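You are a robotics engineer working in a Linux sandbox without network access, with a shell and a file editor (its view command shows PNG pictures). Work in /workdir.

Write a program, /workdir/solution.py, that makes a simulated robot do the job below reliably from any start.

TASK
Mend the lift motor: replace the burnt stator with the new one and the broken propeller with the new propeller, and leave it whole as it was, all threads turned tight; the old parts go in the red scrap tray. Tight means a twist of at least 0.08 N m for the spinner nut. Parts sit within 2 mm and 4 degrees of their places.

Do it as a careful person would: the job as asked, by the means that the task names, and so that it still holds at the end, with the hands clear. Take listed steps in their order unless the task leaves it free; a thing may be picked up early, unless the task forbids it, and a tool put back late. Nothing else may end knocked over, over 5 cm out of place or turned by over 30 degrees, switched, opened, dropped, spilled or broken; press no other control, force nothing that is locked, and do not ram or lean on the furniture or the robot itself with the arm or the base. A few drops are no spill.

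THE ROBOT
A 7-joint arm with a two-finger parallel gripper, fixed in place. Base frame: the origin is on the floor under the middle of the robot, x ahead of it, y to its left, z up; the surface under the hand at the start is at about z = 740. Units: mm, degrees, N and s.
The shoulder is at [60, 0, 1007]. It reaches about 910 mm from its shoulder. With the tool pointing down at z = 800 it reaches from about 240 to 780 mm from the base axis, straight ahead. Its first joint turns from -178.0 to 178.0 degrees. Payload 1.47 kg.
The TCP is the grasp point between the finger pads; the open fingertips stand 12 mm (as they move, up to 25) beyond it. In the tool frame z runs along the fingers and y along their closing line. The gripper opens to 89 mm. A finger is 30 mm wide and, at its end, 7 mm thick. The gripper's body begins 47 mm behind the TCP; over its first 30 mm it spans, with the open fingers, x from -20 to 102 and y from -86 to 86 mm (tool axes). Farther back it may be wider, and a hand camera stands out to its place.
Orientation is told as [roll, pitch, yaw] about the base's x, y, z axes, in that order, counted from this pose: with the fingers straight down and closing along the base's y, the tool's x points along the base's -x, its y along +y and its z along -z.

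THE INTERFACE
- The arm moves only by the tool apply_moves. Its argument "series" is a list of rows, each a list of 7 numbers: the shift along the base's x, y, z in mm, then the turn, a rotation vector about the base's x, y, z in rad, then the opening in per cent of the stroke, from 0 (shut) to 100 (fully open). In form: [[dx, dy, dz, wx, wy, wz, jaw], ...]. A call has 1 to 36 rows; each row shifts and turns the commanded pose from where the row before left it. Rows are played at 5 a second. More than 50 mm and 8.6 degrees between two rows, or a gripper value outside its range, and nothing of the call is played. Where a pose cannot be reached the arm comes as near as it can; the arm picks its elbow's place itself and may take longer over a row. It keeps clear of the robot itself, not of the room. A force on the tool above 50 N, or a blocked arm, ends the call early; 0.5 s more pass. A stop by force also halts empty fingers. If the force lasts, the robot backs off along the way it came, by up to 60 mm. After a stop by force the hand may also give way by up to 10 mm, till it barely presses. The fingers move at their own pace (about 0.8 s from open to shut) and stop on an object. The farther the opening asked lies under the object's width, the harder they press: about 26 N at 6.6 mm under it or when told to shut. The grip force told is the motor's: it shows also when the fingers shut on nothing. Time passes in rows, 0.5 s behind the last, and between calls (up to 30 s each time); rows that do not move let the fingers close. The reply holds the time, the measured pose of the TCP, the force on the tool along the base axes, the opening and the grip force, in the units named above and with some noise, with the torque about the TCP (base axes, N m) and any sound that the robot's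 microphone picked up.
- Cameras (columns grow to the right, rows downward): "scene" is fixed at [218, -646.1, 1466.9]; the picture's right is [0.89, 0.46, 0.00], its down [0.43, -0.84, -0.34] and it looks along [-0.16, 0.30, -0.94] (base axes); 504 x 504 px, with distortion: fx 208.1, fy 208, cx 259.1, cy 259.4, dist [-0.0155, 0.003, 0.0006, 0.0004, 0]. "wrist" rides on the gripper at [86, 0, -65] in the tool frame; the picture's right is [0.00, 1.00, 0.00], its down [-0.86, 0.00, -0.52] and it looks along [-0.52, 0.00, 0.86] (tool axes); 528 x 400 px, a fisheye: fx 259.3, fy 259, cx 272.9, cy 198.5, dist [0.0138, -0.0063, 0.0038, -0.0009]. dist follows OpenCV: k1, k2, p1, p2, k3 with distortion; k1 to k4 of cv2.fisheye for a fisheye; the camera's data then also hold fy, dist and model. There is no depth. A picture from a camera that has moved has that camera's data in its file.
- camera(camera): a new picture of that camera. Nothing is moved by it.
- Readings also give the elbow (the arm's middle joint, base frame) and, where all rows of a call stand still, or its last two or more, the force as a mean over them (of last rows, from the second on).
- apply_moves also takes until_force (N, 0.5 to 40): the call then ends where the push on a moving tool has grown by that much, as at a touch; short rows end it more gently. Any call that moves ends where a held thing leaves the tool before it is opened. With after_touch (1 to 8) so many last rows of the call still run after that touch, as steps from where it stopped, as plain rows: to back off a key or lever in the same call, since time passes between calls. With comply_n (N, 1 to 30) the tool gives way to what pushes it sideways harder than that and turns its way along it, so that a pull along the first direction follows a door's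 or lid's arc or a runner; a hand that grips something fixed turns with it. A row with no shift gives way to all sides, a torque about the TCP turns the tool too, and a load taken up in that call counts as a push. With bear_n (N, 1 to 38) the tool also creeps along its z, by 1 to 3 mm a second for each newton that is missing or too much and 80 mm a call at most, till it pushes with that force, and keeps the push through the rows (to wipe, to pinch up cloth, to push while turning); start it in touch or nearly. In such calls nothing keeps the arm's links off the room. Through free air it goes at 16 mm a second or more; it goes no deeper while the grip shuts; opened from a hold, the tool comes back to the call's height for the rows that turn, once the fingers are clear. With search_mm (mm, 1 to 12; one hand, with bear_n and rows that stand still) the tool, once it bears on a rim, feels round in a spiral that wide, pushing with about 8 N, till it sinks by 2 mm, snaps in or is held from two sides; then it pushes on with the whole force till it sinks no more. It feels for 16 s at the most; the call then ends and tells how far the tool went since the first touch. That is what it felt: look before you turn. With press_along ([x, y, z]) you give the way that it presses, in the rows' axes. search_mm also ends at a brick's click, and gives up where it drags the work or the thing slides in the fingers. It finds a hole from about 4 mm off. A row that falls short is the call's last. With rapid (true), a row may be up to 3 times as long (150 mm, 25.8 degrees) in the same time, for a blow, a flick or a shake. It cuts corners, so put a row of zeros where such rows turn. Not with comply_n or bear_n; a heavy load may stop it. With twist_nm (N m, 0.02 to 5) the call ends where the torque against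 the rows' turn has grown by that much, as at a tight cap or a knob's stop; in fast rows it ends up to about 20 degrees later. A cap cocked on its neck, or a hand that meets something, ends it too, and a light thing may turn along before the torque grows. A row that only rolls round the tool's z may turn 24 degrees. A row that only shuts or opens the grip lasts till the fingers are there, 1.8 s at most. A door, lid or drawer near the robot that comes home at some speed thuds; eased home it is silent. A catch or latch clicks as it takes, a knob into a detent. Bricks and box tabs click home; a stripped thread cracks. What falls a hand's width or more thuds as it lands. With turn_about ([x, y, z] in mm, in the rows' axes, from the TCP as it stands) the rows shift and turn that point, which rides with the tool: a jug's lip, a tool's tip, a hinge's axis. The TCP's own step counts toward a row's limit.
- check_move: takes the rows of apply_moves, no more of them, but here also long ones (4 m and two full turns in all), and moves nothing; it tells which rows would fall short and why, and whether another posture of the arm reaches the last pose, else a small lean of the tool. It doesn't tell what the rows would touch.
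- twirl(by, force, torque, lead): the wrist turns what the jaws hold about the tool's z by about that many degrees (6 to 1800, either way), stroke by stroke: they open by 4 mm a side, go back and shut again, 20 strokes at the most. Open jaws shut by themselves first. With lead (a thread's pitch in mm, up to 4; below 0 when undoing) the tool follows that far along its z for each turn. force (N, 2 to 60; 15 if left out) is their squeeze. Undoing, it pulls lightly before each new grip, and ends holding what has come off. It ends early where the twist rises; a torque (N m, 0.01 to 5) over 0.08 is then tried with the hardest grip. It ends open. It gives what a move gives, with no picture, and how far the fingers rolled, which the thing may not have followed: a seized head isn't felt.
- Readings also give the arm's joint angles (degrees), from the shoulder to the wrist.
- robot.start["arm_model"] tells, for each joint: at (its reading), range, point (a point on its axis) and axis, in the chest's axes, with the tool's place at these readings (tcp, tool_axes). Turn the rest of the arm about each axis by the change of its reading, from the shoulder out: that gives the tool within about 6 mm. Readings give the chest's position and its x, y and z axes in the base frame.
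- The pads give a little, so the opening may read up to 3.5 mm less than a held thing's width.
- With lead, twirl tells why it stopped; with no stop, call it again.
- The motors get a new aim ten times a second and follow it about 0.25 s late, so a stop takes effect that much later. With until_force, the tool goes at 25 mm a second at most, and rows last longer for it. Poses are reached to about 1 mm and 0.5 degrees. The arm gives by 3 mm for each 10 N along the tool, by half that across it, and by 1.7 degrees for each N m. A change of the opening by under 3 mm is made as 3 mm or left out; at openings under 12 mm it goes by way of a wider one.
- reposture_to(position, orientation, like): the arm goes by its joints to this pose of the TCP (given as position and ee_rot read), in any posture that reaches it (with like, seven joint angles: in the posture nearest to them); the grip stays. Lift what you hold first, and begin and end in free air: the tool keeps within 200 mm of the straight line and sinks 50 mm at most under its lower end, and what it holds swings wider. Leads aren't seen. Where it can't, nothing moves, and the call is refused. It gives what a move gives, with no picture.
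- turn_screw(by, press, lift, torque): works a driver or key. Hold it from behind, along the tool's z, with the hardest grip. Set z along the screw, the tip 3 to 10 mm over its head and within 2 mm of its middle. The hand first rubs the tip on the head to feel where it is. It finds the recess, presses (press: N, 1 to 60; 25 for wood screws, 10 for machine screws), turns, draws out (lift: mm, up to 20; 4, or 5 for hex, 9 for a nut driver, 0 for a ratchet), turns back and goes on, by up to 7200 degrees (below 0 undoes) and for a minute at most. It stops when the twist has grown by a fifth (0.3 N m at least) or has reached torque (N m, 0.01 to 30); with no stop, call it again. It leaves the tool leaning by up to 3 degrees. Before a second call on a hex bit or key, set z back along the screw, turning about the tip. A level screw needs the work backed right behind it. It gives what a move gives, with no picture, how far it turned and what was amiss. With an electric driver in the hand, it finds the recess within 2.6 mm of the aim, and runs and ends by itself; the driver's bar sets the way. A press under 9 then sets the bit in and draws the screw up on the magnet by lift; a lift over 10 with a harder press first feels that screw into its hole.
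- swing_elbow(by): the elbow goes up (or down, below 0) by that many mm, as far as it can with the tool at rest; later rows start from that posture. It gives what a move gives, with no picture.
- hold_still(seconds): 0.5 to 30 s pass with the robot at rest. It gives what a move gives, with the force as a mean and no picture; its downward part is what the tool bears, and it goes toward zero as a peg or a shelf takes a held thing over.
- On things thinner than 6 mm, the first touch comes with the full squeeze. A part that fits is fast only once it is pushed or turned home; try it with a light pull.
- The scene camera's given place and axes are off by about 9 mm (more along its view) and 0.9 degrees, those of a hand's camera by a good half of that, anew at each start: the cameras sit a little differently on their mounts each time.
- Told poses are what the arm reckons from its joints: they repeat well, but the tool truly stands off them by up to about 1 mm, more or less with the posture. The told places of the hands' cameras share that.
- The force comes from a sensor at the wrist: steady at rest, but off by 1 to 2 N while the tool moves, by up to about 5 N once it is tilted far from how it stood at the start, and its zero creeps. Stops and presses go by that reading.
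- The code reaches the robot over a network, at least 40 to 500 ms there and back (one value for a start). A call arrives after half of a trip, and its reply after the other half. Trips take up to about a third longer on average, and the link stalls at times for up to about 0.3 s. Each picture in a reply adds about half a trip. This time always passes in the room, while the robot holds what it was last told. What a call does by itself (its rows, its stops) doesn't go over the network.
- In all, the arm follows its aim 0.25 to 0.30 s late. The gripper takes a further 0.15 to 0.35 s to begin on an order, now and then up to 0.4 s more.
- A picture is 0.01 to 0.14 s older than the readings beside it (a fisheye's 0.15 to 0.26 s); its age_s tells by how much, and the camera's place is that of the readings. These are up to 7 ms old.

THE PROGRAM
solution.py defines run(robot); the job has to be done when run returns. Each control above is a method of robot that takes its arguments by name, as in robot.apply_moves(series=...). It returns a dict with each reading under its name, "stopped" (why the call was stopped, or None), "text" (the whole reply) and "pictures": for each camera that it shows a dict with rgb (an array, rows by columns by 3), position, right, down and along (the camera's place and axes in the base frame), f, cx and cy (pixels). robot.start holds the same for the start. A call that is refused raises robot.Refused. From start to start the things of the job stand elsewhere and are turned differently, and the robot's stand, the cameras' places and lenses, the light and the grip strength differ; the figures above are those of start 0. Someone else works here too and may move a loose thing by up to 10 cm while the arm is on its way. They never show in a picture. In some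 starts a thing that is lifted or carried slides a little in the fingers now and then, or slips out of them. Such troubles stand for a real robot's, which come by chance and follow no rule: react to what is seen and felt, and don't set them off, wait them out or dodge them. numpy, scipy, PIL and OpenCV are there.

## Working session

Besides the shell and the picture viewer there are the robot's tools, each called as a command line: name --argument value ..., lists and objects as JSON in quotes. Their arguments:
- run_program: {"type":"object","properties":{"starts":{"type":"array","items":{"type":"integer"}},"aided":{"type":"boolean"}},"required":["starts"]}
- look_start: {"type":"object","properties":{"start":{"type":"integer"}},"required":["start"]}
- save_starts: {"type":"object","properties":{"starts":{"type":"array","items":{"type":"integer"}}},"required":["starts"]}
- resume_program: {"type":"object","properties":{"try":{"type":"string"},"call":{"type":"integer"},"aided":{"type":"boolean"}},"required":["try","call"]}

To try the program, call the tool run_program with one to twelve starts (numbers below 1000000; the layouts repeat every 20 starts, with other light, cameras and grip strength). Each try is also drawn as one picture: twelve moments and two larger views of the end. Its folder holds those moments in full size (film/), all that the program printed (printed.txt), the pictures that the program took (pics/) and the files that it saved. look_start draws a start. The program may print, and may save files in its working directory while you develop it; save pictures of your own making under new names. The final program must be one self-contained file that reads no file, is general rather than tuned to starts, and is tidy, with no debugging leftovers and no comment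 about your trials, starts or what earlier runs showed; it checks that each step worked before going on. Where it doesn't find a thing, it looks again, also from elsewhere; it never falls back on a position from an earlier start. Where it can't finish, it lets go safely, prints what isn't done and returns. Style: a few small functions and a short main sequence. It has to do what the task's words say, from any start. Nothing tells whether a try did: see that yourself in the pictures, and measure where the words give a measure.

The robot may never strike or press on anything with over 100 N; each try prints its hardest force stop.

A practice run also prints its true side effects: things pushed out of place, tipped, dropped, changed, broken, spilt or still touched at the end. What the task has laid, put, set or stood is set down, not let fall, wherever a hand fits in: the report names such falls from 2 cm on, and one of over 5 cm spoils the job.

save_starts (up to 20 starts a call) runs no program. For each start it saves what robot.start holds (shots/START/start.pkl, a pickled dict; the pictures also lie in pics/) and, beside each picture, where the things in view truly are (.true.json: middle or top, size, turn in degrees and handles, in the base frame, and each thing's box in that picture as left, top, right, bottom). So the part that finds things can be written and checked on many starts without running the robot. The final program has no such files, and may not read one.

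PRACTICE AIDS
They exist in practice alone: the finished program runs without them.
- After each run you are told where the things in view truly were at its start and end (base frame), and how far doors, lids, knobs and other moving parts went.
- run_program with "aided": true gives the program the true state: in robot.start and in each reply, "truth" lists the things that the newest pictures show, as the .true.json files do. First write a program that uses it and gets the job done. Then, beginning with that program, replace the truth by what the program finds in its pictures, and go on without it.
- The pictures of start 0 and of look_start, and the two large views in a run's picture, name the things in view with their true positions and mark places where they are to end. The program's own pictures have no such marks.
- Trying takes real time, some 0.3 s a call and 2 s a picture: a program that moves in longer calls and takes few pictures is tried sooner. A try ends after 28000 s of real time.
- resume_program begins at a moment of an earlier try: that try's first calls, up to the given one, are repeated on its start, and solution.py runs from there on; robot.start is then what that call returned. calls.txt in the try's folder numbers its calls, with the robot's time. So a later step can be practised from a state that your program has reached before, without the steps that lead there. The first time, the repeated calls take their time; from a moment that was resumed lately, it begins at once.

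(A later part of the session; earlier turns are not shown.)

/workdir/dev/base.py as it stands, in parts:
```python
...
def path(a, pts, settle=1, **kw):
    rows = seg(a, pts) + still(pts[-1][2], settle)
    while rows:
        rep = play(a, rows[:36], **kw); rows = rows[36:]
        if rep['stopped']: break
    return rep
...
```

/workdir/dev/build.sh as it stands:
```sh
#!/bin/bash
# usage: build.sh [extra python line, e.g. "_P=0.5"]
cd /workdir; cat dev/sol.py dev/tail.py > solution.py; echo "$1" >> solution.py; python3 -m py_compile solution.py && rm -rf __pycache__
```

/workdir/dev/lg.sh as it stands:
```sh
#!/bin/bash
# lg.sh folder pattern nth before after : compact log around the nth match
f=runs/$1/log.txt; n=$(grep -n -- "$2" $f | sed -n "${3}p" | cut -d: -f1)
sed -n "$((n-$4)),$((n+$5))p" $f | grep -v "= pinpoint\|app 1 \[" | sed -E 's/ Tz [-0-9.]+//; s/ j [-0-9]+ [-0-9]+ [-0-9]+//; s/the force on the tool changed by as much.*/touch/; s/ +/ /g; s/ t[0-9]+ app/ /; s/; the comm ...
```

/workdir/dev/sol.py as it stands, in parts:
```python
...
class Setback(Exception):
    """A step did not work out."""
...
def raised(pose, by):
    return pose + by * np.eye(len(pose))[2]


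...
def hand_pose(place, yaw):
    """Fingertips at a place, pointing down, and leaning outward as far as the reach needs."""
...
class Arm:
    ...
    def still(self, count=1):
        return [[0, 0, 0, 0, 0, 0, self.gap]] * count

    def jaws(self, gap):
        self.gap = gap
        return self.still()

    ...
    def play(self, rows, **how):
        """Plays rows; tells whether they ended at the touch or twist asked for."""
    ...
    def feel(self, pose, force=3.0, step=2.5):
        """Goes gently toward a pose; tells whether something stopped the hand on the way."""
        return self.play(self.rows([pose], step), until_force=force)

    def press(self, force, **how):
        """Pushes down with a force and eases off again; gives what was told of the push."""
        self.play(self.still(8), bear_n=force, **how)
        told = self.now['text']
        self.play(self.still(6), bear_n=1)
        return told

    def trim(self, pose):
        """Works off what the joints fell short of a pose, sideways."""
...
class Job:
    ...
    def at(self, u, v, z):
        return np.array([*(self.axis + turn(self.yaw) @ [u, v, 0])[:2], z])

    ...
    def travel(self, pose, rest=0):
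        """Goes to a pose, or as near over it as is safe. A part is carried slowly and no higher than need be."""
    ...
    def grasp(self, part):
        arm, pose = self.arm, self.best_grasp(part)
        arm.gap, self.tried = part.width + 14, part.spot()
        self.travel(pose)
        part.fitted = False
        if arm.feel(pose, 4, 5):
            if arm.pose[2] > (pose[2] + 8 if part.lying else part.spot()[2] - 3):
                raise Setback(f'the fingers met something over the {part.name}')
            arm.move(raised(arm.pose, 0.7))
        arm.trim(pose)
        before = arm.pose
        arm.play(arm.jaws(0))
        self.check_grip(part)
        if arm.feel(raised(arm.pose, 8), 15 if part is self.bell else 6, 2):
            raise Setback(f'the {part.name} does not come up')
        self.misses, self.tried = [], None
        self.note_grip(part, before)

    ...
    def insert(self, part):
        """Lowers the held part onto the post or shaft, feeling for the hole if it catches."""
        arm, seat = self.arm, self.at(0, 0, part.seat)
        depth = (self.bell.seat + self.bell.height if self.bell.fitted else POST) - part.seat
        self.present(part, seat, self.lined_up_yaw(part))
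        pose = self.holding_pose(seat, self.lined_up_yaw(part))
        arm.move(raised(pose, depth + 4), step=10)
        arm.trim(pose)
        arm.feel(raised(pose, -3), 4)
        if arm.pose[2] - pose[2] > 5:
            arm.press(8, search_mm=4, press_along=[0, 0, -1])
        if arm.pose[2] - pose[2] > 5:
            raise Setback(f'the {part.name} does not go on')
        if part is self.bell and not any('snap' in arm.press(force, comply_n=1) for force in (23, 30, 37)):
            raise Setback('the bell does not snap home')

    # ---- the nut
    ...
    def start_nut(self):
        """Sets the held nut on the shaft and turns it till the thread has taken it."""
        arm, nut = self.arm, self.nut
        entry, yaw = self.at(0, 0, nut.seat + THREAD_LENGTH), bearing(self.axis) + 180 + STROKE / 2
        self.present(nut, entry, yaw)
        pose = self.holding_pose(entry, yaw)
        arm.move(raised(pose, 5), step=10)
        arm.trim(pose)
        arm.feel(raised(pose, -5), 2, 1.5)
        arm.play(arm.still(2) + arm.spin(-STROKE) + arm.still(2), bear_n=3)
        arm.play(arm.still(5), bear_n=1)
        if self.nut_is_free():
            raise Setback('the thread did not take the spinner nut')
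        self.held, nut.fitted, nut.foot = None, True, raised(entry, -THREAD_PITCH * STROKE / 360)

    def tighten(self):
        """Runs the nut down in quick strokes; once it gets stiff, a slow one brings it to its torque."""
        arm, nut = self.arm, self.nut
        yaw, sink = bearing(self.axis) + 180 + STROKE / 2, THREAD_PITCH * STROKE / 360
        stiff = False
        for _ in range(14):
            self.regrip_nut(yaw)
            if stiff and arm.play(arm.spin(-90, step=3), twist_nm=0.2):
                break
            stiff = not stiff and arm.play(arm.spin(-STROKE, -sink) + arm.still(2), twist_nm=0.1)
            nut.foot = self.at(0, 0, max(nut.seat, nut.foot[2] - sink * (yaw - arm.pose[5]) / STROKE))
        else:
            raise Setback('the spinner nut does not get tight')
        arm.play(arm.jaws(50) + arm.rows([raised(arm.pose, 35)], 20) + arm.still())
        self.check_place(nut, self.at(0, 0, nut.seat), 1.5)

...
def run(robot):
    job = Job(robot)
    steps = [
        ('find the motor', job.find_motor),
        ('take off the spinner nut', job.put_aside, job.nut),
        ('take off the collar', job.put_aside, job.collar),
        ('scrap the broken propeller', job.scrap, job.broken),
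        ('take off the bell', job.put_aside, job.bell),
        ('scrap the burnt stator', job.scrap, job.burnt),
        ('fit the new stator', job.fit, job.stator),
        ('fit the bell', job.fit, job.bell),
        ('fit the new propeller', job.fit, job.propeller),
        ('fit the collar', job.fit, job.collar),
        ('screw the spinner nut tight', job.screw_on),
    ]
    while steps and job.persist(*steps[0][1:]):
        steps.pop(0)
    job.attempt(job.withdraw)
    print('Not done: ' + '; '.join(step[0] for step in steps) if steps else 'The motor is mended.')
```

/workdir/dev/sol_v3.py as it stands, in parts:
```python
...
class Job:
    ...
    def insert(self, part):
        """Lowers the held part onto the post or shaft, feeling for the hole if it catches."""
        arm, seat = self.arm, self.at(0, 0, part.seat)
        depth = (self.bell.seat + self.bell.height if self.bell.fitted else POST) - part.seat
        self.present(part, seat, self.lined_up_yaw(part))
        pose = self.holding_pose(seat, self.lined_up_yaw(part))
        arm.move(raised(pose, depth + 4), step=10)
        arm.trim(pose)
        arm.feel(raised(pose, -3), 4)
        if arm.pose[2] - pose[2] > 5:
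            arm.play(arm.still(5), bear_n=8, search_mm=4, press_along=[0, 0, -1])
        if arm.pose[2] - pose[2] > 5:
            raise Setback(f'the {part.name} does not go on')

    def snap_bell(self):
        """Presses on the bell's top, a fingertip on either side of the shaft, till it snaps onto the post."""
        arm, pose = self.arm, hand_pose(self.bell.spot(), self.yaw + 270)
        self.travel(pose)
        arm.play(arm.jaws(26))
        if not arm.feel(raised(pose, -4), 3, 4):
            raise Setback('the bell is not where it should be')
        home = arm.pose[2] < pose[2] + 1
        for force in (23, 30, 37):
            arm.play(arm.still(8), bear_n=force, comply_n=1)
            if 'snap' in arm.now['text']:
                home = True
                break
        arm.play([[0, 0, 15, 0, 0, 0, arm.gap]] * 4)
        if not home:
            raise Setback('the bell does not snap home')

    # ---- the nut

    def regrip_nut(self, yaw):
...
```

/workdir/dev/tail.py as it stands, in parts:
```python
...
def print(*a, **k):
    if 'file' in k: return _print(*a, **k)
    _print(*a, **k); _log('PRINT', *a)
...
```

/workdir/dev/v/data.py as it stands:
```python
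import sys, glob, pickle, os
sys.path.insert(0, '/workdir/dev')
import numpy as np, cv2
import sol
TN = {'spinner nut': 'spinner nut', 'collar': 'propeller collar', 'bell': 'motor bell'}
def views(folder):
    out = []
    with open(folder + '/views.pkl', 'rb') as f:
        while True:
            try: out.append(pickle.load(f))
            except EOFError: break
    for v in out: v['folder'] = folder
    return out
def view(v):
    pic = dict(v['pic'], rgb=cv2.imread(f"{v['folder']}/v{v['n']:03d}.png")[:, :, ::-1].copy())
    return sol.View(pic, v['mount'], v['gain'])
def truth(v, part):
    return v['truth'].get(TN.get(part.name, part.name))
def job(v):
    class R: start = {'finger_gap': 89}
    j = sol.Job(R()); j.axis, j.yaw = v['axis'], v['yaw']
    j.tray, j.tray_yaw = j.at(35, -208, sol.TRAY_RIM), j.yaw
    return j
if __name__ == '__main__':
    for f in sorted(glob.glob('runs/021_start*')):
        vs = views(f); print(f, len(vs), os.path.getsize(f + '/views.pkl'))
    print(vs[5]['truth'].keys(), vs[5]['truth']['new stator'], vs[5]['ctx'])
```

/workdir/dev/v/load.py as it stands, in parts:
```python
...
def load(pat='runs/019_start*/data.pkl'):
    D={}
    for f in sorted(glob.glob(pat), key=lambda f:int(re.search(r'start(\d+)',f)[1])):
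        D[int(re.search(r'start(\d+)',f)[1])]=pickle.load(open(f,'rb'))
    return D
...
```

```bash
cd /workdir; dev/lg.sh 024_start4 "> insert bell" 1 0 20; echo; dev/lg.sh 024_start18 "> insert bell" 1 3 16; echo; dev/lg.sh 024_start16 "> insert bell" 1 0 16;  dev/lg.sh 024_start16 "> start_nut" 1 0 36 | grep -v "  2 \[\|14 \["
```

```text
> insert bell
 125  12 [591.8 -25.9 843.6] [ -0.2 -0.1 -88.5] F [ 0.3 0.6 -0.6] gap 48.0 
 126 camera TRUE [592.0, -25.0, 839.0] foot 813.0 yaw -89.0 tilt 0
 = present bell foot [591.7 -25.9 813.4] head -0.5 want 0.0 TRUE [592.0, -25.0, 839.0] foot 813.0 yaw -89.0 tilt 0
 127  2 [592.7 -25.3 827.4] [ -0.1 -0.2 -88. ] F [ 0.3 0.5 -0.4] gap 48.0 
 131  10 until=4 [592.2 -25.5 807.9] [ 0.2 -0.5 -88. ] F [0. 0.4 0.7] gap 48.0 row 10: touch
 132  8 bear_=23 [592.2 -25.8 796.9] [ 0.3 -0.4 -87.9] F [-2.7 0.6 13.7] gap 48.0 
 133  6 bear_=1 [591.6 -25.8 797.4] [ 0.2 -0.3 -87.9] F [6.4 0.5 2.3] gap 48.0 
 134  8 bear_=30 [592.4 -26. 792.5] [ 0. -0.2 -87.8] F [-2.7 0.4 22.6] gap 47.6 
 135  6 bear_=1 [590.5 -25.9 793. ] [ -0.5 0.1 -87.8] F [9.9 0.3 4.2] gap 47.6 
 136  8 bear_=37 [591. -26.1 792.3] [ 0. -0.1 -87.7] F [-2.9 0.5 29.4] gap 47.6 
 137  6 bear_=1 [587.4 -26.2 793.1] [ -1.1 0. -87.7] F [11. 0.2 6.4] gap 47.6 
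PRINT Setback: the bell does not snap home
> recover
 138  2 [587.3 -26.2 793.1] [ -1.1 0. -87.8] F [11.8 0.2 -0.7] gap 47.6 
 139  5 [582.5 -25.6 839.8] [ -1.9 0.2 -87.8] F [ 0.1 0.2 -0.6] gap 47.6 
> lay

 135  4 until=15 [ 300.4 -386.3 778.3] [ -0.1 0. -135.8] F [-0.7 0. -1. ] gap 47.5 
 136  3 [ 299.8 -386. 811.9] [ -0.1 0. -135.8] F [-0.2 0.6 -1.1] gap 47.5 
> insert bell
 137  13 [ 401.7 -507. 843.1] [ 0.4 -0.1 -140.5] F [ 0. -0. -1.] gap 47.5 
 138 camera TRUE [400.0, -508.0, 838.0] foot 812.0 yaw -135.0 tilt 0
 = present bell foot [ 401.3 -507.6 812.5] head 14.9 want -46.0 TRUE [400.0, -508.0, 838.0] foot 812.0 yaw -135.0 tilt 0
 139  2 [ 401.4 -506.5 827.3] [ -0.2 0. -141.7] F [-0.3 0.2 -0.9] gap 47.5 
 140  10 until=4 [ 401.9 -506.6 819.3] [ -0.2 0.1 -141.7] F [ 0. 0.4 -0.8] gap 47.5 row 6: touch
 141  8 bear_=8 searc=4 [ 401.8 -506. 808.7] [ 0.9 0.1 -141.5] F [-1.4 1.9 5.7] gap 47.5 row 8: it sank and bears again, or is held from t
 142  6 bear_=1 [ 401.8 -505.9 808.7] [ 0.9 0.1 -141.5] F [-0.1 -0.1 0.1] gap 47.5 
 143  8 bear_=23 [ 401.9 -506.2 796.8] [ 1. -0.4 -141.7] F [-2.3 3.1 13.8] gap 47.2 heard: snap
 144  6 bear_=1 [ 401.8 -506.2 796.7] [ 1. -0.4 -141.6] F [ 3.4 -5.2 2.2] gap 47.2 
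 145  6 [ 400.9 -503.6 862. ] [ 0.3 -0.2 -141.7] F [-0.4 0.1 -0.3] gap 62.5 
 146 camera TRUE [401.0, -507.0, 802.0] foot 776.0 yaw -130.0 tilt 0
> fit new propeller
> locate new propeller
 147  14 [ 576.5 -394.4 915. ] [ 0. 0.2 134.1] F [-0.1 0.4 -0.3] gap 59.2 

> insert bell
 122  13 [ 436.7 -472.9 843.3] [ 0.2 -0.1 -135. ] F [ 0.1 -0.1 -0.2] gap 48.0 
 123 camera TRUE [436.0, -472.0, 837.0] foot 811.0 yaw -131.0 tilt 0
 = present bell foot [ 437. -472.7 812. ] head 17.9 want -45.0 TRUE [436.0, -472.0, 837.0] foot 811.0 yaw -131.0 tilt 0
 124  2 [ 436. -473.1 828.8] [ 0.1 -0.1 -137.4] F [0. 0.1 0. ] gap 48.0 
 126  10 until=4 [ 436.4 -472.7 809.7] [ 0.1 0. -137.9] F [-0.1 0.2 0.9] gap 48.0 row 10: touch
 127  8 bear_=23 [ 436.4 -472.8 797.9] [ 0.3 0.2 -138.3] F [-1.5 2.1 13.5] gap 47.2 
 128  6 bear_=1 [ 436.3 -472.5 798.1] [ 0.1 0.2 -138.2] F [ 4.3 -5.3 2.4] gap 47.2 
 129  8 bear_=30 [ 436.7 -472.7 793.1] [ 0.2 -0.1 -138.3] F [-2.5 2.4 20.9] gap 46.8 heard: snap
 130  6 bear_=1 [ 434.9 -471.2 794. ] [ -0.6 -0.1 -138.3] F [ 5.5 -7. 5.1] gap 46.8 heard: pop
 131  6 [ 432.1 -468. 860.1] [ -1.7 0. -138.3] F [0.1 0.1 0.6] gap 62.0 
 132 camera TRUE [435.0, -470.0, 803.0] foot 778.0 yaw -127.0 tilt 0
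> fit new propeller
> locate new propeller
> start_nut
 188  16 [ 436.4 -472.9 875.6] [ -0.2 0. -81.4] F [0.1 0.1 0.2] gap 20.9 
 189 camera TRUE [436.0, -472.0, 861.0] foot 849.0 yaw 108.0 tilt 0
 = present spinner nut foot [ 436.3 -472.7 849. ] head 0.0 want 0.0 TRUE [436.0, -472.0, 861.0] foot 849.0 yaw 108.0 tilt 0
 191  7 until=2 [ 436.2 -471.8 854.3] [ -0.2 0. -81.4] F [-0.3 0.1 0.8] gap 20.9 row 4: touch
 192  17 bear_=3 [ 435.8 -471.6 853.7] [ 0.2 0.5 -21.9] F [-2.8 2. 2.1] gap 20.0 
 193  5 bear_=1 [ 435.9 -471.9 853.8] [ 0.3 0.6 -21.8] F [-2.8 2.1 1.4] gap 20.0 
 194  9 until=1.9000000000000001 [ 436.4 -471.9 854.4] [ 0.1 0.6 -21.3] F [-1.3 0.5 -0.1] gap 20.0 row 4: touch
> tighten
 197  15 twist=0.1 [ 436.6 -471.4 851.6] [ -0.1 0. -21.7] F [-1.1 0.5 3. ] gap 20.4 
 200  15 twist=0.1 [ 436.3 -471.8 852.1] [ 0.1 -0.1 -21.6] F [-0.4 0.7 2.6] gap 20.9 
 203  15 twist=0.1 [ 436.3 -471.8 850.6] [ 0.1 0.2 -21.5] F [-1.7 1.5 2.9] gap 20.0 
 206  15 twist=0.1 [ 436.1 -472.3 849.6] [ 0. 0.1 -21.8] F [0.6 0.7 1.9] gap 20.4 
 209  15 twist=0.1 [ 436.9 -472.3 849.2] [ 0.1 0.2 -21.7] F [-0.6 1.7 2.6] gap 20.9 
 212  15 twist=0.1 [ 436.9 -472.3 847.9] [ 0.3 0.6 -21.8] F [-3. 2.9 3. ] gap 20.0 
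 215  15 twist=0.1 [ 436.6 -472.1 847.3] [ 0.1 0. -21.4] F [-0. 0.2 1.3] gap 20.0 
 218  15 twist=0.1 [ 437.1 -473. 846.7] [ 0.4 0.1 -22. ] F [-0.1 2. 2.8] gap 20.9 
```

```bash
cd /workdir; dev/lg.sh 024_start3 "does not snap" 2 12 14; echo; for s in 3 4 12 14 16 17 18 19; do dev/lg.sh 024_start$s "> grasp bell" 1 0 8 | grep "until=15"; done
```

```text
 344  4 [ 401.1 -507.3 839.4] [ 0.2 0.2 -152.5] F [ 0.2 -0.4 -14.6] gap 47.6 
 345 camera TRUE [400.0, -508.0, 835.0] foot 809.0 yaw -136.0 tilt 0
 = present bell foot [ 401.6 -507.1 808.8] head 14.6 want -46.0 TRUE [400.0, -508.0, 835.0] foot 809.0 yaw -136.0 tilt 0
 346  2 [ 400.5 -506.6 822.9] [ 0.2 0. -153. ] F [ 0.5 -0.3 -14.4] gap 47.6 
 347  10 until=4 [ 400.8 -506.8 806.9] [ -0.1 0. -153.3] F [ 0.4 -0.2 -12.8] gap 47.6 row 10: touch
 348  8 bear_=23 [ 400.8 -506.8 806.8] [ 0.1 -0.1 -153.2] F [-2.2 3.3 4.3] gap 47.6 
 349  6 bear_=1 [ 397.7 -502.4 807.3] [ -1. -0.2 -153.2] F [ 1.1 -2.2 -8.8] gap 47.6 
 350  8 bear_=30 [ 397.6 -502.3 806.9] [ -0.5 -0.1 -152.9] F [-2.6 3.1 8.3] gap 47.6 
 351  6 bear_=1 [ 394.4 -497.3 807.8] [ -2. -0.2 -152.9] F [ 1.9 -2.8 -6.9] gap 47.6 
 352  8 bear_=37 [ 394.2 -497.3 800. ] [ -1.4 -0.1 -152.4] F [-1.1 2.1 10.4] gap 47.6 
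 353  6 bear_=1 [ 390. -491.1 801.7] [ -3.4 -0.4 -152.5] F [ 2.4 -3.2 -6.7] gap 47.3 
PRINT Setback: the bell does not snap home
> recover
 354  2 [ 390.2 -491.2 801.8] [ -3.4 -0.4 -152.6] F [ 0.3 -1.6 -12.4] gap 47.3 
 355  4 [ 389.8 -490.6 843.3] [ -3.8 -0.3 -152.6] F [ 0.4 -0.4 -14.6] gap 47.3 
> lay
 356  11 [ 298.9 -387.5 808.3] [ -0.2 0.4 -136. ] F [ 0.3 -0.1 -14.4] gap 47.3 
 357  15 until=3 [ 299.7 -387.6 792.2] [ 0.2 0.2 -135.9] F [ 0.6 -0.3 -14.1] gap 47.3 row 7: touch
 358  6 [ 299.6 -386.4 854. ] [ 0.1 0.2 -136. ] F [ 0.1 -0.2 0.5] gap 61.5 
> fit bell
> locate bell
 359  5 [ 300.1 -388.1 914.8] [ 0.1 -0.3 -136. ] F [-0.1 0.1 0.7] gap 61.5 
 360 camera TRUE [299.0, -388.0, 793.0] foot 767.0 yaw -123.0 tilt 0
 = search bell True [ 301. -389.9 773. ] [-116.4 -48.2]
 361  21 [ 283.7 -396.4 834.1] [ 0.1 0. 80.7] F [ 0.2 -0.2 0.4] gap 61.5 

 126  5 until=15 [ 401.4 -506.7 815.3] [ 0.1 0.1 -135.7] F [-0.6 0.8 -0.2] gap 47.9 heard: pop
 74  5 until=15 [591.9 -25.7 814.8] [ -0.2 0. -90.1] F [ 0.4 0.1 -0.8] gap 48.0 heard: pop
 77  5 until=15 [ 436.7 -471.4 814.5] [ 0.2 -0.3 -135.1] F [-0.1 0. -0.6] gap 48.1 heard: pop
 71  5 until=15 [591.6 -25. 814.6] [ -0.2 -0.1 -90. ] F [-0.1 0.2 -0.9] gap 48.0 heard: pop
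 74  5 until=15 [ 436.7 -472. 815.3] [ 0.3 -0.1 -135. ] F [ 1.7 -1.3 -1.2] gap 48.0 heard: pop
 73  5 until=15 [ 471.6 -437.4 815.1] [ -0.1 0. -135.6] F [-0.7 0.6 -0.5] gap 48.0 heard: pop
 73  5 until=15 [ 400.6 -507.2 814.7] [ -0.1 0. -136. ] F [-0.4 -0.1 -1. ] gap 48.1 heard: pop
 77  5 until=15 [ 436.9 -542.4 815.1] [ -0.1 -0.2 -135.1] F [-0.1 0. -0.8] gap 48.0 heard: pop
```

```bash
cd /workdir; cat dev/v/crop.py | head -30; grep -n "camera\|^> \(fit\|insert\|scrap\|locate\)" runs/024_start18/log.txt | sed -n 20,48p | cut -c1-60
```

```text
import sys; sys.path.insert(0, '/workdir/dev/v')
from data import *
# crop.py half size cols  folder:n:name ...
half, size, cols = map(int, sys.argv[1:4]); L = []
for a in sys.argv[4:]:
    f, n, name = a.split(':'); vs = views('runs/' + f)
    v = min((v for v in vs if v['n'] >= int(n)), key=lambda v: v['n']); V = view(v)
    t = [t for k, t in v['truth'].items() if name in k]
    c = V.pixels(np.array(t[0]['centre'])) if t else np.array([272, 150.0])
    im = cv2.getRectSubPix(np.clip(V.rgb[..., ::-1] * 1.15, 0, 255).astype(np.uint8), (2 * half, 2 * half), tuple(map(float, c)))
    im = cv2.resize(im, (size, size), interpolation=cv2.INTER_CUBIC)
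    cv2.putText(im, f"{f[4:]} {v['n']} tilt {t[0]['tilt'] if t else '?'}", (2, 14), 0, 0.5, (0, 255, 255), 1); L.append(im)
while len(L) % cols: L.append(L[0] * 0)
cv2.imwrite('/tmp/a.png', np.vstack([np.hstack(L[i:i + cols]) for i in range(0, len(L), cols)]))
147:> fit new stator
148:> locate new stator
150:  105 camera TRUE [500.0, -467.0, 756.0] foot 749.0 yaw 
154:  107 camera TRUE [500.0, -467.0, 756.0] foot 749.0 yaw 
156:  109 camera TRUE [500.0, -467.0, 756.0] foot 749.0 yaw 
167:> insert new stator
169:  117 camera TRUE [400.0, -508.0, 821.0] foot 814.0 yaw 
176:  122 camera TRUE [401.0, -507.0, 785.0] foot 778.0 yaw 
178:> fit bell
179:> locate bell
181:  124 camera TRUE [299.0, -387.0, 766.0] foot 740.0 yaw 
186:  126 camera TRUE [299.0, -387.0, 766.0] foot 740.0 yaw 
188:  128 camera TRUE [299.0, -387.0, 766.0] foot 740.0 yaw 
201:> insert bell
203:  138 camera TRUE [400.0, -508.0, 838.0] foot 812.0 yaw 
213:  146 camera TRUE [401.0, -507.0, 802.0] foot 776.0 yaw 
215:> fit new propeller
216:> locate new propeller
218:  148 camera TRUE [574.0, -397.0, 766.0] foot 761.0 yaw 
223:  150 camera TRUE [574.0, -397.0, 766.0] foot 761.0 yaw 
225:  152 camera TRUE [574.0, -397.0, 766.0] foot 761.0 yaw 
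238:> insert new propeller
240:  162 camera TRUE [401.0, -507.0, 855.0] foot 849.0 yaw 
247:  167 camera TRUE [401.0, -507.0, 806.0] foot 801.0 yaw 
249:> fit collar
250:> locate collar
252:  169 camera TRUE [245.0, -439.0, 744.0] foot 740.0 yaw 
256:  171 camera TRUE [245.0, -439.0, 744.0] foot 740.0 yaw 
258:  173 camera TRUE [245.0, -439.0, 744.0] foot 740.0 yaw 
```

```bash
cd /workdir; cat > dev/v/moved.py <<'EOF'
import sys; sys.path.insert(0, '/workdir/dev/v')
from data import *
for f in sorted(glob.glob(sys.argv[1])):
    if not os.path.exists(f + '/views.pkl'): continue
    last, out, held = {}, [], set()
    for v in views(f):
        for name, t in v['truth'].items():
            c = np.array(t['centre'])
            if name in last and np.linalg.norm(c - last[name][0]) > 6:
                near = v['part'] and TN.get(v['part'], v['part']) == name
                if name not in held and not (near and 'locate' not in v['ctx']) and name in ('new stator', 'new propeller', 'red scrap tray', 'motor test block', 'blue project board'):
                    out.append(f"{name} {last[name][1]}->{v['n']} {np.round(c - last[name][0])}")
                if near and 'locate' not in v['ctx']: held.add(name)
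            last[name] = c, v['n']
    print(f[5:], out[:3])
EOF
python3 dev/v/moved.py 'runs/02[124]_start*'; python3 dev/v/crop.py 110 330 3 024_start18:117:block 024_start18:122:block 024_start18:105:block
```

```text
Traceback (most recent call last):
  File "/workdir/dev/v/moved.py", line 8, in <module>
    c = np.array(t['centre'])
                 ~^^^^^^^^^^
KeyError: 'centre'
```

View /tmp/a.png

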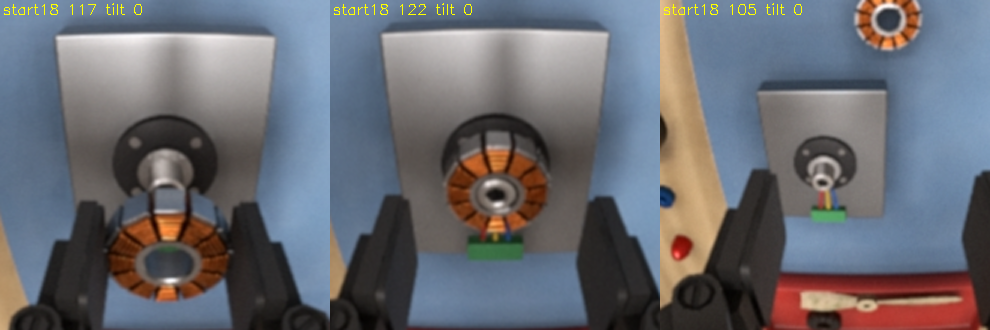

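```bash
cd /workdir; sed -i "s/            c = np.array(t\['centre'\])/            if 'centre' not in t: continue\n            c = np.array(t['centre'])/" dev/v/moved.py; python3 dev/v/moved.py 'runs/02[124]_start*' | cut -c1-200
```

```text
021_start0 []
021_start11 ['new stator 90->99 [-207.   27.   -7.]']
021_start14 []
021_start15 ['new stator 86->95 [-191.   -8.   -6.]']
021_start19 ['new stator 86->88 [-50.  49.   0.]']
021_start2 ['new stator 94->103 [20. 92. -6.]']
021_start3 ['new stator 120->132 [-269.   91.   -7.]']
021_start4 ['new stator 91->99 [-58.  12.   0.]']
022_start1 ['new stator 196->208 [  3. -16.   0.]', 'new propeller 283->292 [-170.  -14.  -12.]']
022_start10 ['new stator 140->149 [  14. -104.   29.]', 'new propeller 246->258 [-54. -33. -12.]']
022_start14 []
022_start19 []
022_start5 ['new stator 89->98 [ 17. -47.   0.]']
022_start6 []
022_start7 ['new stator 232->244 [-212. -104.   22.]', 'new stator 248->258 [-34. 199. -31.]']
022_start9 ['new stator 133->145 [-141.  246.   -9.]', 'new propeller 347->357 [-120.  -56.    0.]', 'new propeller 361->369 [ 0. -7.  0.]']
024_start12 ['motor test block 132->149 [-4.  5.  0.]', 'motor test block 188->205 [-4.  6.  0.]']
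024_start14 ['motor test block 170->187 [-6.  1.  0.]']
024_start16 []
024_start17 ['motor test block 121->136 [-4.  5.  0.]', 'motor test block 147->164 [-5.  5.  0.]']
024_start18 ['new stator 95->105 [-165.  -70.    0.]']
024_start19 ['motor test block 124->142 [-4.  6.  0.]']
024_start3 ['new stator 150->160 [-268.   91.   -7.]', 'motor test block 190->206 [-4.  6.  0.]', 'motor test block 335->345 [ 4. -7. 33.]']
024_start4 []
```

```bash
cd /workdir; for s in 3 4 12 14 16 17 18 19; do awk '/> insert/{p=$3 $4} /searc=4/{a=$0; getline b; if(n++<3){split(a,x,"F "); split(b,y,"F "); split(x[2],xx,"]"); split(y[2],yy,"]"); print p, xx[1], yy[1]}}' runs/024_start$s/log.txt; done | tr -s ' ' | column -c 200; grep -c searc runs/021_start*/log.txt | tr '\n' ' '
```

```text
runs/021_start0/log.txt:11 runs/021_start11/log.txt:8 runs/021_start14/log.txt:7 runs/021_start15/log.txt:10 runs/021_start19/log.txt:58 runs/021_start2/log.txt:10 runs/021_start3/log.txt:13 runs/021_start4/log.txt:8 bash: column: command not found
```

```bash
cd /workdir; for s in 3 4 12 14 16 17 18 19; do awk '/> insert/{p=$3 $4} /searc=4/{a=$0; getline b; if(n++<3){split(a,x,"F "); split(b,y,"F "); split(x[2],xx,"]"); split(y[2],yy,"]"); print p, xx[1], yy[1]}}' runs/024_start$s/log.txt; done | tr -s ' ' | paste - - ; grep -c searc=4 runs/021_start*/log.txt | tr '\n' ' '; grep -h -B1 "searc=4" runs/021_start*/log.txt | grep until | awk '{print $8,$9}' | tr '\n' ' '
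```

```text
bell [-0.4 0.2 7.2 [-0.6 -0.4 1.3	bell [-0.3 -0. 7.2 [ 0.2 -0.2 1.5
bell [-0.1 0.1 7.5 [-0.5 -0.2 1.2	bell [-0.8 -0.6 6.5 [0.2 0.3 0.2
bell [-0.1 0.3 7.7 [0.6 0.6 1.4	bell [ 0. -0. 7.5 [ 0.5 -0.3 1. 
bell [-0.9 1.2 6.6 [ 0.1 -0.1 0.2	bell [-1.4 0.1 7.9 [0.3 0.2 1.8
bell [-1.4 0.2 6.9 [-0.5 0.1 0.4	bell [-1.4 1. 6.1 [0.2 0.6 0.2
bell [-0.3 0.5 6.5 [-0.2 0.6 0.3	bell [-0.7 0.8 7.4 [-0.2 0.6 1.3
newpropeller [-1.2 -0. 7.4 [-0.4 0. 0.9	collar [-0.9 0.9 7.8 [-0.1 0.4 1.1
bell [-1.8 0.4 6.6 [-0.1 0.3 0.2	bell [-0.9 0.8 7.2 [ 0. -0.7 1.4
bell [-0.9 0.8 7.2 [-0.1 -1.1 1.2	bell [-1.4 1.9 5.7 [-0.1 -0.1 0.1
bell [-0.3 -0.2 7.3 [-0.5 -0.6 1.7	bell [-0.3 0.1 7.4 [-0.5 -0.7 1.7
bell [-0.6 -0.2 7.3 [-0.5 -0.5 1.8	
runs/021_start0/log.txt:4 runs/021_start11/log.txt:0 runs/021_start14/log.txt:0 runs/021_start15/log.txt:2 runs/021_start19/log.txt:0 runs/021_start2/log.txt:1 runs/021_start3/log.txt:2 runs/021_start4/log.txt:0 -542.6 817. -542. 819.3] -542.5 853.8] -542.6 852.8] -438.7 852.9] -436.9 853.3] -542.5 852.3] -506.9 816.1] -506.6 852.3] 
```

```bash
cd /workdir; python3 - <<'EOF'
p='dev/sol.py'; s=open(p).read()
def rep(a,b,n=1):
    global s
    assert s.count(a)==n,(s.count(a),a)
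    s=s.replace(a,b)
rep('''    def press(self, force, **how):
        """Pushes down with a force and eases off again; gives what was told of the push."""
        self.play(self.still(8), bear_n=force, **how)
        told = self.now['text']
        self.play(self.still(6), bear_n=1)
        return told

''','''    def ease(self):
        """Takes back a light push."""
        self.play(self.still(5), bear_n=1)

''')
rep('''            arm.press(8, search_mm=4, press_along=[0, 0, -1])
''','''            arm.play(arm.still(5), bear_n=8, search_mm=4, press_along=[0, 0, -1])
            arm.ease()
''')
rep('''        arm.play(arm.still(5), bear_n=1)
''','''        arm.ease()
''')
rep('''        if part is self.bell and not any('snap' in arm.press(force, comply_n=1) for force in (23, 30, 37)):
            raise Setback('the bell does not snap home')
''','''
    def snap_bell(self):
        """Presses on the top of the motor with the shut fingers till the bell snaps onto the post."""
        top = max(part.seat + part.height for part in self.parts if part.fitted)
        arm, pose = self.arm, hand_pose(self.at(0, 0, top), self.yaw + 270)
        self.travel(pose)
        arm.play(arm.jaws(0))
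        if not arm.feel(raised(pose, -4)):
            raise Setback('the top of the motor is not where it should be')
        home = arm.pose[2] < pose[2] + 1
        for force in (23, 30, 37):
            arm.play(arm.still(8), bear_n=force, comply_n=1)
            if 'snap' in arm.now['text']:
                home = True
                break
        arm.play([[0, 0, 25, 0, 0, 0, 0]] * 2)
        if not home or 'heard: pop' in arm.now['text']:
            raise Setback('the bell does not snap home')
''')
rep('''        ('fit the bell', job.fit, job.bell),
''','''        ('fit the bell', job.fit, job.bell),
        ('snap the bell home', job.snap_bell),
''')
rep("15 if part is self.bell else 6, 2)","12 if part is self.bell else 6, 2)")
rep('''        else:
            raise Setback('the spinner nut does not get tight')
''','''        else:
            arm.play(arm.jaws(50))
            self.snap_bell()
            raise Setback('the spinner nut does not get tight')
''')
open(p,'w').write(s)
p='dev/tail.py'; s=open(p).read()
s=s.replace("'drag', ","'drag', 'snap_bell', ")
open(p,'w').write(s)
EOF
dev/build.sh "_P=0.5; _SEED=1"; grep -h "heard" runs/024_start16/printed.txt | head -2; python3 - <<'EOF'
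import pickle
d=pickle.load(open('/workdir/shots/0/start.pkl','rb')); print(d['text'][:600] if 'text' in d else d.keys())
EOF
```

```text
time_s: 0.0
position: [-29.2, -520.1, 1059.3]
ee_rot: [0.0, 0.0, 0.0]
contact_force: [0.0, 0.0, 0.0]
ft_torque: [0.0, 0.0, 0.0]
finger_gap: 88.8
grasp_force: 0.1
joint angles: [-99.1, 9.8, -0.7, 89.8, 0.1, 80.4, 80.2]
elbow: [43.0, -99.8, 1287.3]
chest position: [0.1, 0.0, 1006.9]
chest axes: [[1.0, -0.0002, 0.0], [0.0002, 1.0, 0.0], [0.0, 0.0, 1.0]]
```

run_program --starts '[12,16,17,1,6,14,19,9]' --aided true

```text
start 12: the program ran to its end; ended at 669 s after 289 calls; force stops 0; side effects: lift broken was dropped, not set down; picture: runs/025_start12/film.png
truly, at the start (base frame, mm): new stator middle [542.0, -526.0, 756.0], turned 119.0 degrees; new propeller middle [609.0, -362.0, 766.0], turned 135.0 degrees; motor bell middle [436.0, -472.0, 802.0], turned -135.0 degrees; spinner nut middle [436.0, -472.0, 833.0], turned -135.0 degrees; broken propeller middle [445.0, -460.0, 806.0], turned -127.0 degrees; lift scrap top [314.0, -644.0, 753.0], turned -135.0 degrees; red scrap tray middle [314.0, -644.0, 761.0], turned -135.0 degrees; motor test block middle [436.0, -472.0, 771.0], turned -135.0 degrees; blue project board middle [461.0, -496.0, 756.0], turned -135.0 degrees; landing pad middle [137.0, -793.0, 764.0], its own corners [[139.0, -802.0, 741.0], [147.0, -677.0, 750.0], [165.0, -748.0, 830.0], [130.0, -946.0, 741.0]], 19% lying open
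truly, at the end (base frame, mm): new stator middle [542.0, -526.0, 756.0], turned 119.0 degrees; new propeller middle [609.0, -362.0, 766.0], turned 135.0 degrees; propeller collar middle [279.0, -408.0, 744.0], turned -157.0 degrees; motor bell middle [436.0, -472.0, 802.0], turned -135.0 degrees; spinner nut middle [234.0, -452.0, 752.0], turned 54.0 degrees; burnt stator middle [436.0, -472.0, 785.0], turned -135.0 degrees; broken propeller middle [453.0, -543.0, 758.0], turned -169.0 degrees; lift scrap top [314.0, -644.0, 753.0], turned -135.0 degrees; motor test block middle [436.0, -472.0, 771.0], turned -135.0 degrees; blue project board middle [461.0, -496.0, 756.0], turned -135.0 degrees; red scrap tray middle [314.0, -644.0, 761.0], turned -135.0 degrees; lift motor leaflet middle [637.0, -704.0, 873.0], turned -126.0 degrees
Setback: stopped by injection: the held thing left the tool
Setback: the fingers met something over the broken propeller
Setback: the fingers met something over the broken propeller
Setback: the broken propeller cannot be found
Setback: the fingers met something over the broken propeller
Setback: the broken propeller cannot be found
Setback: the fingers met something over the broken propeller
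Setback: the broken propeller cannot be found
Not done: scrap the broken propeller; take off the bell; scrap the burnt stator; fit the new stator; fit the bell; snap the bell home; fit the new propeller; fit the collar; screw the spinner nut tight

start 16: the program ran to its end; ended at 637 s after 291 calls; force stops 0; side effects: none; picture: runs/025_start16/film.png
truly, at the start (base frame, mm): new stator middle [600.0, -480.0, 756.0], turned 137.0 degrees; new propeller middle [609.0, -362.0, 766.0], turned 135.0 degrees; motor bell middle [436.0, -472.0, 802.0], turned -135.0 degrees; spinner nut middle [436.0, -472.0, 833.0], turned -135.0 degrees; broken propeller middle [445.0, -460.0, 806.0], turned -127.0 degrees; lift scrap top [314.0, -644.0, 753.0], turned -135.0 degrees
truly, at the end (base frame, mm): new stator middle [436.0, -472.0, 785.0], turned 137.0 degrees; new propeller middle [436.0, -472.0, 806.0], turned -127.0 degrees; propeller collar middle [436.0, -472.0, 816.0], turned -156.0 degrees; motor bell middle [436.0, -472.0, 802.0], turned -135.0 degrees; spinner nut middle [436.0, -472.0, 833.0], turned 156.0 degrees; burnt stator middle [256.0, -621.0, 760.0], turned -135.0 degrees; broken propeller middle [329.0, -637.0, 758.0], turned 134.0 degrees; lift scrap top [314.0, -644.0, 753.0], turned -135.0 degrees; motor test block middle [436.0, -472.0, 771.0], turned -135.0 degrees; blue project board middle [461.0, -497.0, 756.0], turned -135.0 degrees; red scrap tray middle [314.0, -644.0, 761.0], turned -135.0 degrees; lift motor leaflet middle [629.0, -700.0, 873.0], turned -142.0 degrees
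Setback: stopped by injection: the held thing left the tool
Setback: the fingers met something over the collar
Setback: stopped by injection: the held thing left the tool
Setback: stopped by injection: the held thing left the tool
The motor is mended.

start 17: the program ran to its end; ended at 759 s after 324 calls; force stops 0; side effects: none; picture: runs/025_start17/film.png
truly, at the start (base frame, mm): new stator middle [601.0, -399.0, 756.0], turned 52.0 degrees; new propeller middle [645.0, -327.0, 766.0], turned 135.0 degrees; propeller collar middle [472.0, -436.0, 816.0], turned -135.0 degrees; motor bell middle [472.0, -436.0, 802.0], turned -135.0 degrees; spinner nut middle [472.0, -436.0, 833.0], turned -135.0 degrees; burnt stator middle [472.0, -436.0, 785.0], turned -135.0 degrees; broken propeller middle [481.0, -424.0, 806.0], turned -127.0 degrees; lift scrap top [349.0, -608.0, 753.0], turned -135.0 degrees; motor test block middle [472.0, -436.0, 771.0], turned -135.0 degrees; blue project board middle [496.0, -461.0, 756.0], turned -135.0 degrees; red scrap tray middle [349.0, -608.0, 761.0], turned -135.0 degrees
truly, at the end (base frame, mm): new stator middle [471.0, -436.0, 785.0], turned 45.0 degrees; new propeller middle [472.0, -437.0, 806.0], turned -128.0 degrees; propeller collar middle [472.0, -436.0, 816.0], turned -134.0 degrees; motor bell middle [471.0, -437.0, 802.0], turned -76.0 degrees; spinner nut middle [471.0, -437.0, 833.0], turned 96.0 degrees; burnt stator middle [293.0, -585.0, 760.0], turned 24.0 degrees; broken propeller middle [366.0, -602.0, 758.0], turned 134.0 degrees; lift scrap top [350.0, -607.0, 753.0], turned -135.0 degrees; motor test block middle [471.0, -437.0, 771.0], turned -135.0 degrees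; blue project board middle [496.0, -461.0, 756.0], turned -135.0 degrees; red scrap tray middle [350.0, -607.0, 761.0], turned -135.0 degrees; lift motor leaflet middle [668.0, -666.0, 873.0], turned -127.0 degrees
Setback: stopped by injection: the held thing left the tool
Setback: the broken propeller is not in the fingers
Setback: the fingers met something over the broken propeller
Setback: stopped by injection: the held thing left the tool
Setback: stopped by injection: the held thing left the tool
Setback: stopped by injection: the held thing left the tool
The motor is mended.

start 1: the program ran to its end; ended at 598 s after 262 calls; force stops 0; side effects: lift broken was dropped, not set down; picture: runs/025_start1/film.png
truly, at the start (base frame, mm): new stator middle [444.0, -176.0, 747.0], turned 34.0 degrees; new propeller middle [645.0, -256.0, 766.0], turned 135.0 degrees; propeller collar middle [472.0, -366.0, 816.0], turned -135.0 degrees; motor bell middle [472.0, -366.0, 802.0], turned -135.0 degrees; spinner nut middle [472.0, -366.0, 833.0], turned -135.0 degrees; burnt stator middle [472.0, -366.0, 785.0], turned -135.0 degrees; broken propeller middle [481.0, -354.0, 806.0], turned -127.0 degrees; lift scrap top [349.0, -537.0, 753.0], turned -135.0 degrees; motor test block middle [472.0, -366.0, 771.0], turned -135.0 degrees; blue project board middle [496.0, -390.0, 756.0], turned -135.0 degrees
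truly, at the end (base frame, mm): new stator middle [444.0, -176.0, 747.0], turned 34.0 degrees; new propeller middle [645.0, -256.0, 766.0], turned 135.0 degrees; propeller collar middle [314.0, -301.0, 744.0], turned 111.0 degrees; motor bell middle [472.0, -366.0, 802.0], turned -135.0 degrees; spinner nut middle [269.0, -347.0, 752.0], turned -42.0 degrees; burnt stator middle [472.0, -366.0, 785.0], turned -135.0 degrees; broken propeller middle [445.0, -440.0, 754.0], turned 166.0 degrees; lift scrap top [349.0, -538.0, 753.0], turned -135.0 degrees; motor test block middle [472.0, -366.0, 771.0], turned -135.0 degrees; blue project board middle [496.0, -391.0, 756.0], turned -135.0 degrees; red scrap tray middle [349.0, -538.0, 761.0], turned -135.0 degrees; lift motor leaflet middle [661.0, -584.0, 873.0], turned -136.0 degrees; landing pad middle [172.0, -687.0, 764.0], its own corners [[174.0, -696.0, 741.0], [182.0, -571.0, 750.0], [201.0, -642.0, 830.0], [165.0, -840.0, 741.0]], 19% lying open
Setback: stopped by injection: the held thing left the tool
Setback: stopped by injection: the held thing left the tool
Setback: stopped by injection: the held thing left the tool
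Setback: the fingers met something over the broken propeller
Setback: the broken propeller cannot be found
Setback: the fingers met something over the broken propeller
Setback: the broken propeller cannot be found
Setback: the fingers met something over the broken propeller
Setback: the broken propeller cannot be found
Setback: the fingers met something over the broken propeller
Not done: scrap the broken propeller; take off the bell; scrap the burnt stator; fit the new stator; fit the bell; snap the bell home; fit the new propeller; fit the collar; screw the spinner nut tight

start 6: the program ran to its end; ended at 853 s after 424 calls; force stops 0; side effects: none; picture: runs/025_start6/film.png
truly, at the start (base frame, mm): new stator middle [611.0, -386.0, 756.0], turned -90.0 degrees; new propeller middle [610.0, -291.0, 766.0], turned 135.0 degrees; propeller collar middle [436.0, -401.0, 816.0], turned -135.0 degrees; motor bell middle [436.0, -401.0, 802.0], turned -135.0 degrees; spinner nut middle [436.0, -401.0, 833.0], turned -135.0 degrees; burnt stator middle [436.0, -401.0, 785.0], turned -135.0 degrees; broken propeller middle [445.0, -389.0, 806.0], turned -127.0 degrees; lift scrap top [314.0, -573.0, 753.0], turned -135.0 degrees; motor test block middle [436.0, -401.0, 771.0], turned -135.0 degrees; red scrap tray middle [314.0, -573.0, 761.0], turned -135.0 degrees; blue project board middle [461.0, -426.0, 756.0], turned -135.0 degrees
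truly, at the end (base frame, mm): new stator middle [436.0, -401.0, 785.0], turned -77.0 degrees; new propeller middle [436.0, -401.0, 806.0], turned -127.0 degrees; propeller collar middle [436.0, -401.0, 816.0], turned -133.0 degrees; motor bell middle [436.0, -401.0, 802.0], turned -135.0 degrees; spinner nut middle [436.0, -401.0, 833.0], turned 45.0 degrees; burnt stator middle [259.0, -550.0, 760.0], turned -135.0 degrees; broken propeller middle [312.0, -544.0, 758.0], turned -47.0 degrees; lift scrap top [314.0, -573.0, 753.0], turned -135.0 degrees; motor test block middle [436.0, -401.0, 771.0], turned -135.0 degrees; blue project board middle [461.0, -426.0, 756.0], turned -135.0 degrees; red scrap tray middle [314.0, -573.0, 761.0], turned -135.0 degrees; lift motor leaflet middle [656.0, -599.0, 873.0], turned -137.0 degrees
Setback: stopped by injection: the held thing left the tool
Setback: stopped by injection: the held thing left the tool
Setback: the fingers met something over the collar
Setback: stopped by injection: the held thing left the tool
Setback: stopped by injection: the held thing left the tool
Setback: stopped by injection: the held thing left the tool
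Setback: stopped by injection: the held thing left the tool
Setback: stopped by injection: the held thing left the tool
The motor is mended.

start 14: the program ran to its end; ended at 836 s after 356 calls; force stops 0; side effects: none; picture: runs/025_start14/film.png
truly, at the start (base frame, mm): new stator middle [708.0, 238.0, 756.0], turned 151.0 degrees; new propeller middle [637.0, 175.0, 766.0], turned -180.0 degrees; motor bell middle [592.0, -25.0, 802.0], turned -90.0 degrees; spinner nut middle [592.0, -25.0, 833.0], turned -90.0 degrees; burnt stator middle [592.0, -25.0, 785.0], turned -90.0 degrees; broken propeller middle [590.0, -10.0, 806.0], turned -82.0 degrees; lift scrap top [627.0, -233.0, 753.0], turned -90.0 degrees; motor test block middle [592.0, -25.0, 771.0], turned -90.0 degrees; blue project board middle [627.0, -25.0, 756.0], turned -90.0 degrees; red scrap tray middle [627.0, -233.0, 761.0], turned -90.0 degrees
truly, at the end (base frame, mm): new stator middle [593.0, -25.0, 785.0], turned -57.0 degrees; new propeller middle [592.0, -25.0, 806.0], turned -83.0 degrees; propeller collar middle [592.0, -25.0, 816.0], turned -159.0 degrees; motor bell middle [592.0, -25.0, 802.0], turned 94.0 degrees; spinner nut middle [592.0, -25.0, 833.0], turned 154.0 degrees; burnt stator middle [572.0, -257.0, 760.0], turned -90.0 degrees; broken propeller middle [635.0, -216.0, 758.0], turned -180.0 degrees; lift scrap top [627.0, -233.0, 753.0], turned -90.0 degrees; motor test block middle [592.0, -25.0, 771.0], turned -90.0 degrees; blue project board middle [627.0, -25.0, 756.0], turned -90.0 degrees; red scrap tray middle [627.0, -233.0, 761.0], turned -90.0 degrees; lift motor leaflet middle [878.0, -50.0, 873.0], turned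 -86.0 degrees
Setback: stopped by injection: the held thing left the tool
Setback: stopped by injection: the held thing left the tool
Setback: stopped in row 3: the held thing left the tool; the commanded pose is now the measured one
Setback: stopped by injection: the held thing left the tool
Setback: stopped by injection: the held thing left the tool
Setback: stopped by injection: the held thing left the tool
The motor is mended.

start 19: the program ran to its end; ended at 611 s after 269 calls; force stops 0; side effects: none; picture: runs/025_start19/film.png
truly, at the start (base frame, mm): new stator middle [558.0, -496.0, 756.0], turned -77.0 degrees; new propeller middle [609.0, -433.0, 766.0], turned 135.0 degrees; propeller collar middle [436.0, -542.0, 816.0], turned -135.0 degrees; motor bell middle [436.0, -542.0, 802.0], turned -135.0 degrees; spinner nut middle [436.0, -542.0, 833.0], turned -135.0 degrees; burnt stator middle [436.0, -542.0, 785.0], turned -135.0 degrees; broken propeller middle [445.0, -530.0, 806.0], turned -127.0 degrees; lift scrap top [314.0, -714.0, 753.0], turned -135.0 degrees; motor test block middle [436.0, -542.0, 771.0], turned -135.0 degrees
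truly, at the end (base frame, mm): new stator middle [558.0, -496.0, 756.0], turned -77.0 degrees; new propeller middle [610.0, -433.0, 766.0], turned 135.0 degrees; propeller collar middle [280.0, -478.0, 744.0], turned 113.0 degrees; motor bell middle [436.0, -543.0, 802.0], turned -135.0 degrees; spinner nut middle [234.0, -524.0, 752.0], turned -14.0 degrees; burnt stator middle [436.0, -543.0, 785.0], turned -135.0 degrees; broken propeller middle [418.0, -619.0, 754.0], turned 144.0 degrees; lift scrap top [314.0, -714.0, 753.0], turned -135.0 degrees; motor test block middle [436.0, -543.0, 771.0], turned -135.0 degrees; blue project board middle [461.0, -567.0, 756.0], turned -135.0 degrees; red scrap tray middle [314.0, -714.0, 761.0], turned -135.0 degrees; lift motor leaflet middle [642.0, -742.0, 873.0], turned -134.0 degrees; landing pad middle [137.0, -863.0, 764.0], its own corners [[139.0, -873.0, 741.0], [147.0, -748.0, 750.0], [165.0, -818.0, 830.0], [130.0, -1017.0, 741.0]], 19% lying open
Setback: stopped by injection: the held thing left the tool
Setback: stopped by injection: the held thing left the tool
Setback: stopped by injection: the held thing left the tool
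Setback: the fingers met something over the broken propeller
Setback: the broken propeller cannot be found
Setback: the fingers met something over the broken propeller
Setback: the broken propeller cannot be found
Setback: the fingers met something over the broken propeller
Setback: the broken propeller cannot be found
Setback: the fingers met something over the broken propeller
Not done: scrap the broken propeller; take off the bell; scrap the burnt stator; fit the new stator; fit the bell; snap the bell home; fit the new propeller; fit the collar; screw the spinner nut tight

start 9: the program ran to its end; ended at 549 s after 291 calls; force stops 0; side effects: none; picture: runs/025_start9/film.png
truly, at the start (base frame, mm): new stator middle [573.0, -430.0, 756.0], turned 70.0 degrees; new propeller middle [609.0, -291.0, 766.0], turned 135.0 degrees; propeller collar middle [436.0, -401.0, 816.0], turned -135.0 degrees; motor bell middle [436.0, -401.0, 802.0], turned -135.0 degrees; spinner nut middle [436.0, -401.0, 833.0], turned -135.0 degrees; burnt stator middle [436.0, -401.0, 785.0], turned -135.0 degrees; broken propeller middle [445.0, -389.0, 806.0], turned -127.0 degrees; lift scrap top [314.0, -573.0, 753.0], turned -135.0 degrees; red scrap tray middle [314.0, -573.0, 761.0], turned -135.0 degrees; motor test block middle [436.0, -401.0, 771.0], turned -135.0 degrees; landing pad middle [137.0, -722.0, 764.0], its own corners [[139.0, -732.0, 741.0], [147.0, -606.0, 750.0], [165.0, -677.0, 830.0], [130.0, -875.0, 741.0]], 19% lying open; blue project board middle [461.0, -426.0, 756.0], turned -135.0 degrees
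truly, at the end (base frame, mm): new stator middle [436.0, -401.0, 785.0], turned 75.0 degrees; new propeller middle [436.0, -401.0, 806.0], turned -127.0 degrees; propeller collar middle [436.0, -401.0, 816.0], turned -135.0 degrees; motor bell middle [436.0, -401.0, 802.0], turned -136.0 degrees; spinner nut middle [436.0, -401.0, 833.0], turned 110.0 degrees; burnt stator middle [261.0, -550.0, 760.0], turned -135.0 degrees; broken propeller middle [332.0, -567.0, 758.0], turned 134.0 degrees; lift scrap top [314.0, -573.0, 753.0], turned -135.0 degrees; motor test block middle [436.0, -401.0, 771.0], turned -135.0 degrees; blue project board middle [461.0, -426.0, 756.0], turned -135.0 degrees; red scrap tray middle [314.0, -573.0, 761.0], turned -135.0 degrees; lift motor leaflet middle [630.0, -615.0, 873.0], turned -130.0 degrees
Setback: stopped by injection: the held thing left the tool
Setback: stopped by injection: the held thing left the tool
Setback: the fingers met something over the new propeller
The motor is mended.
```

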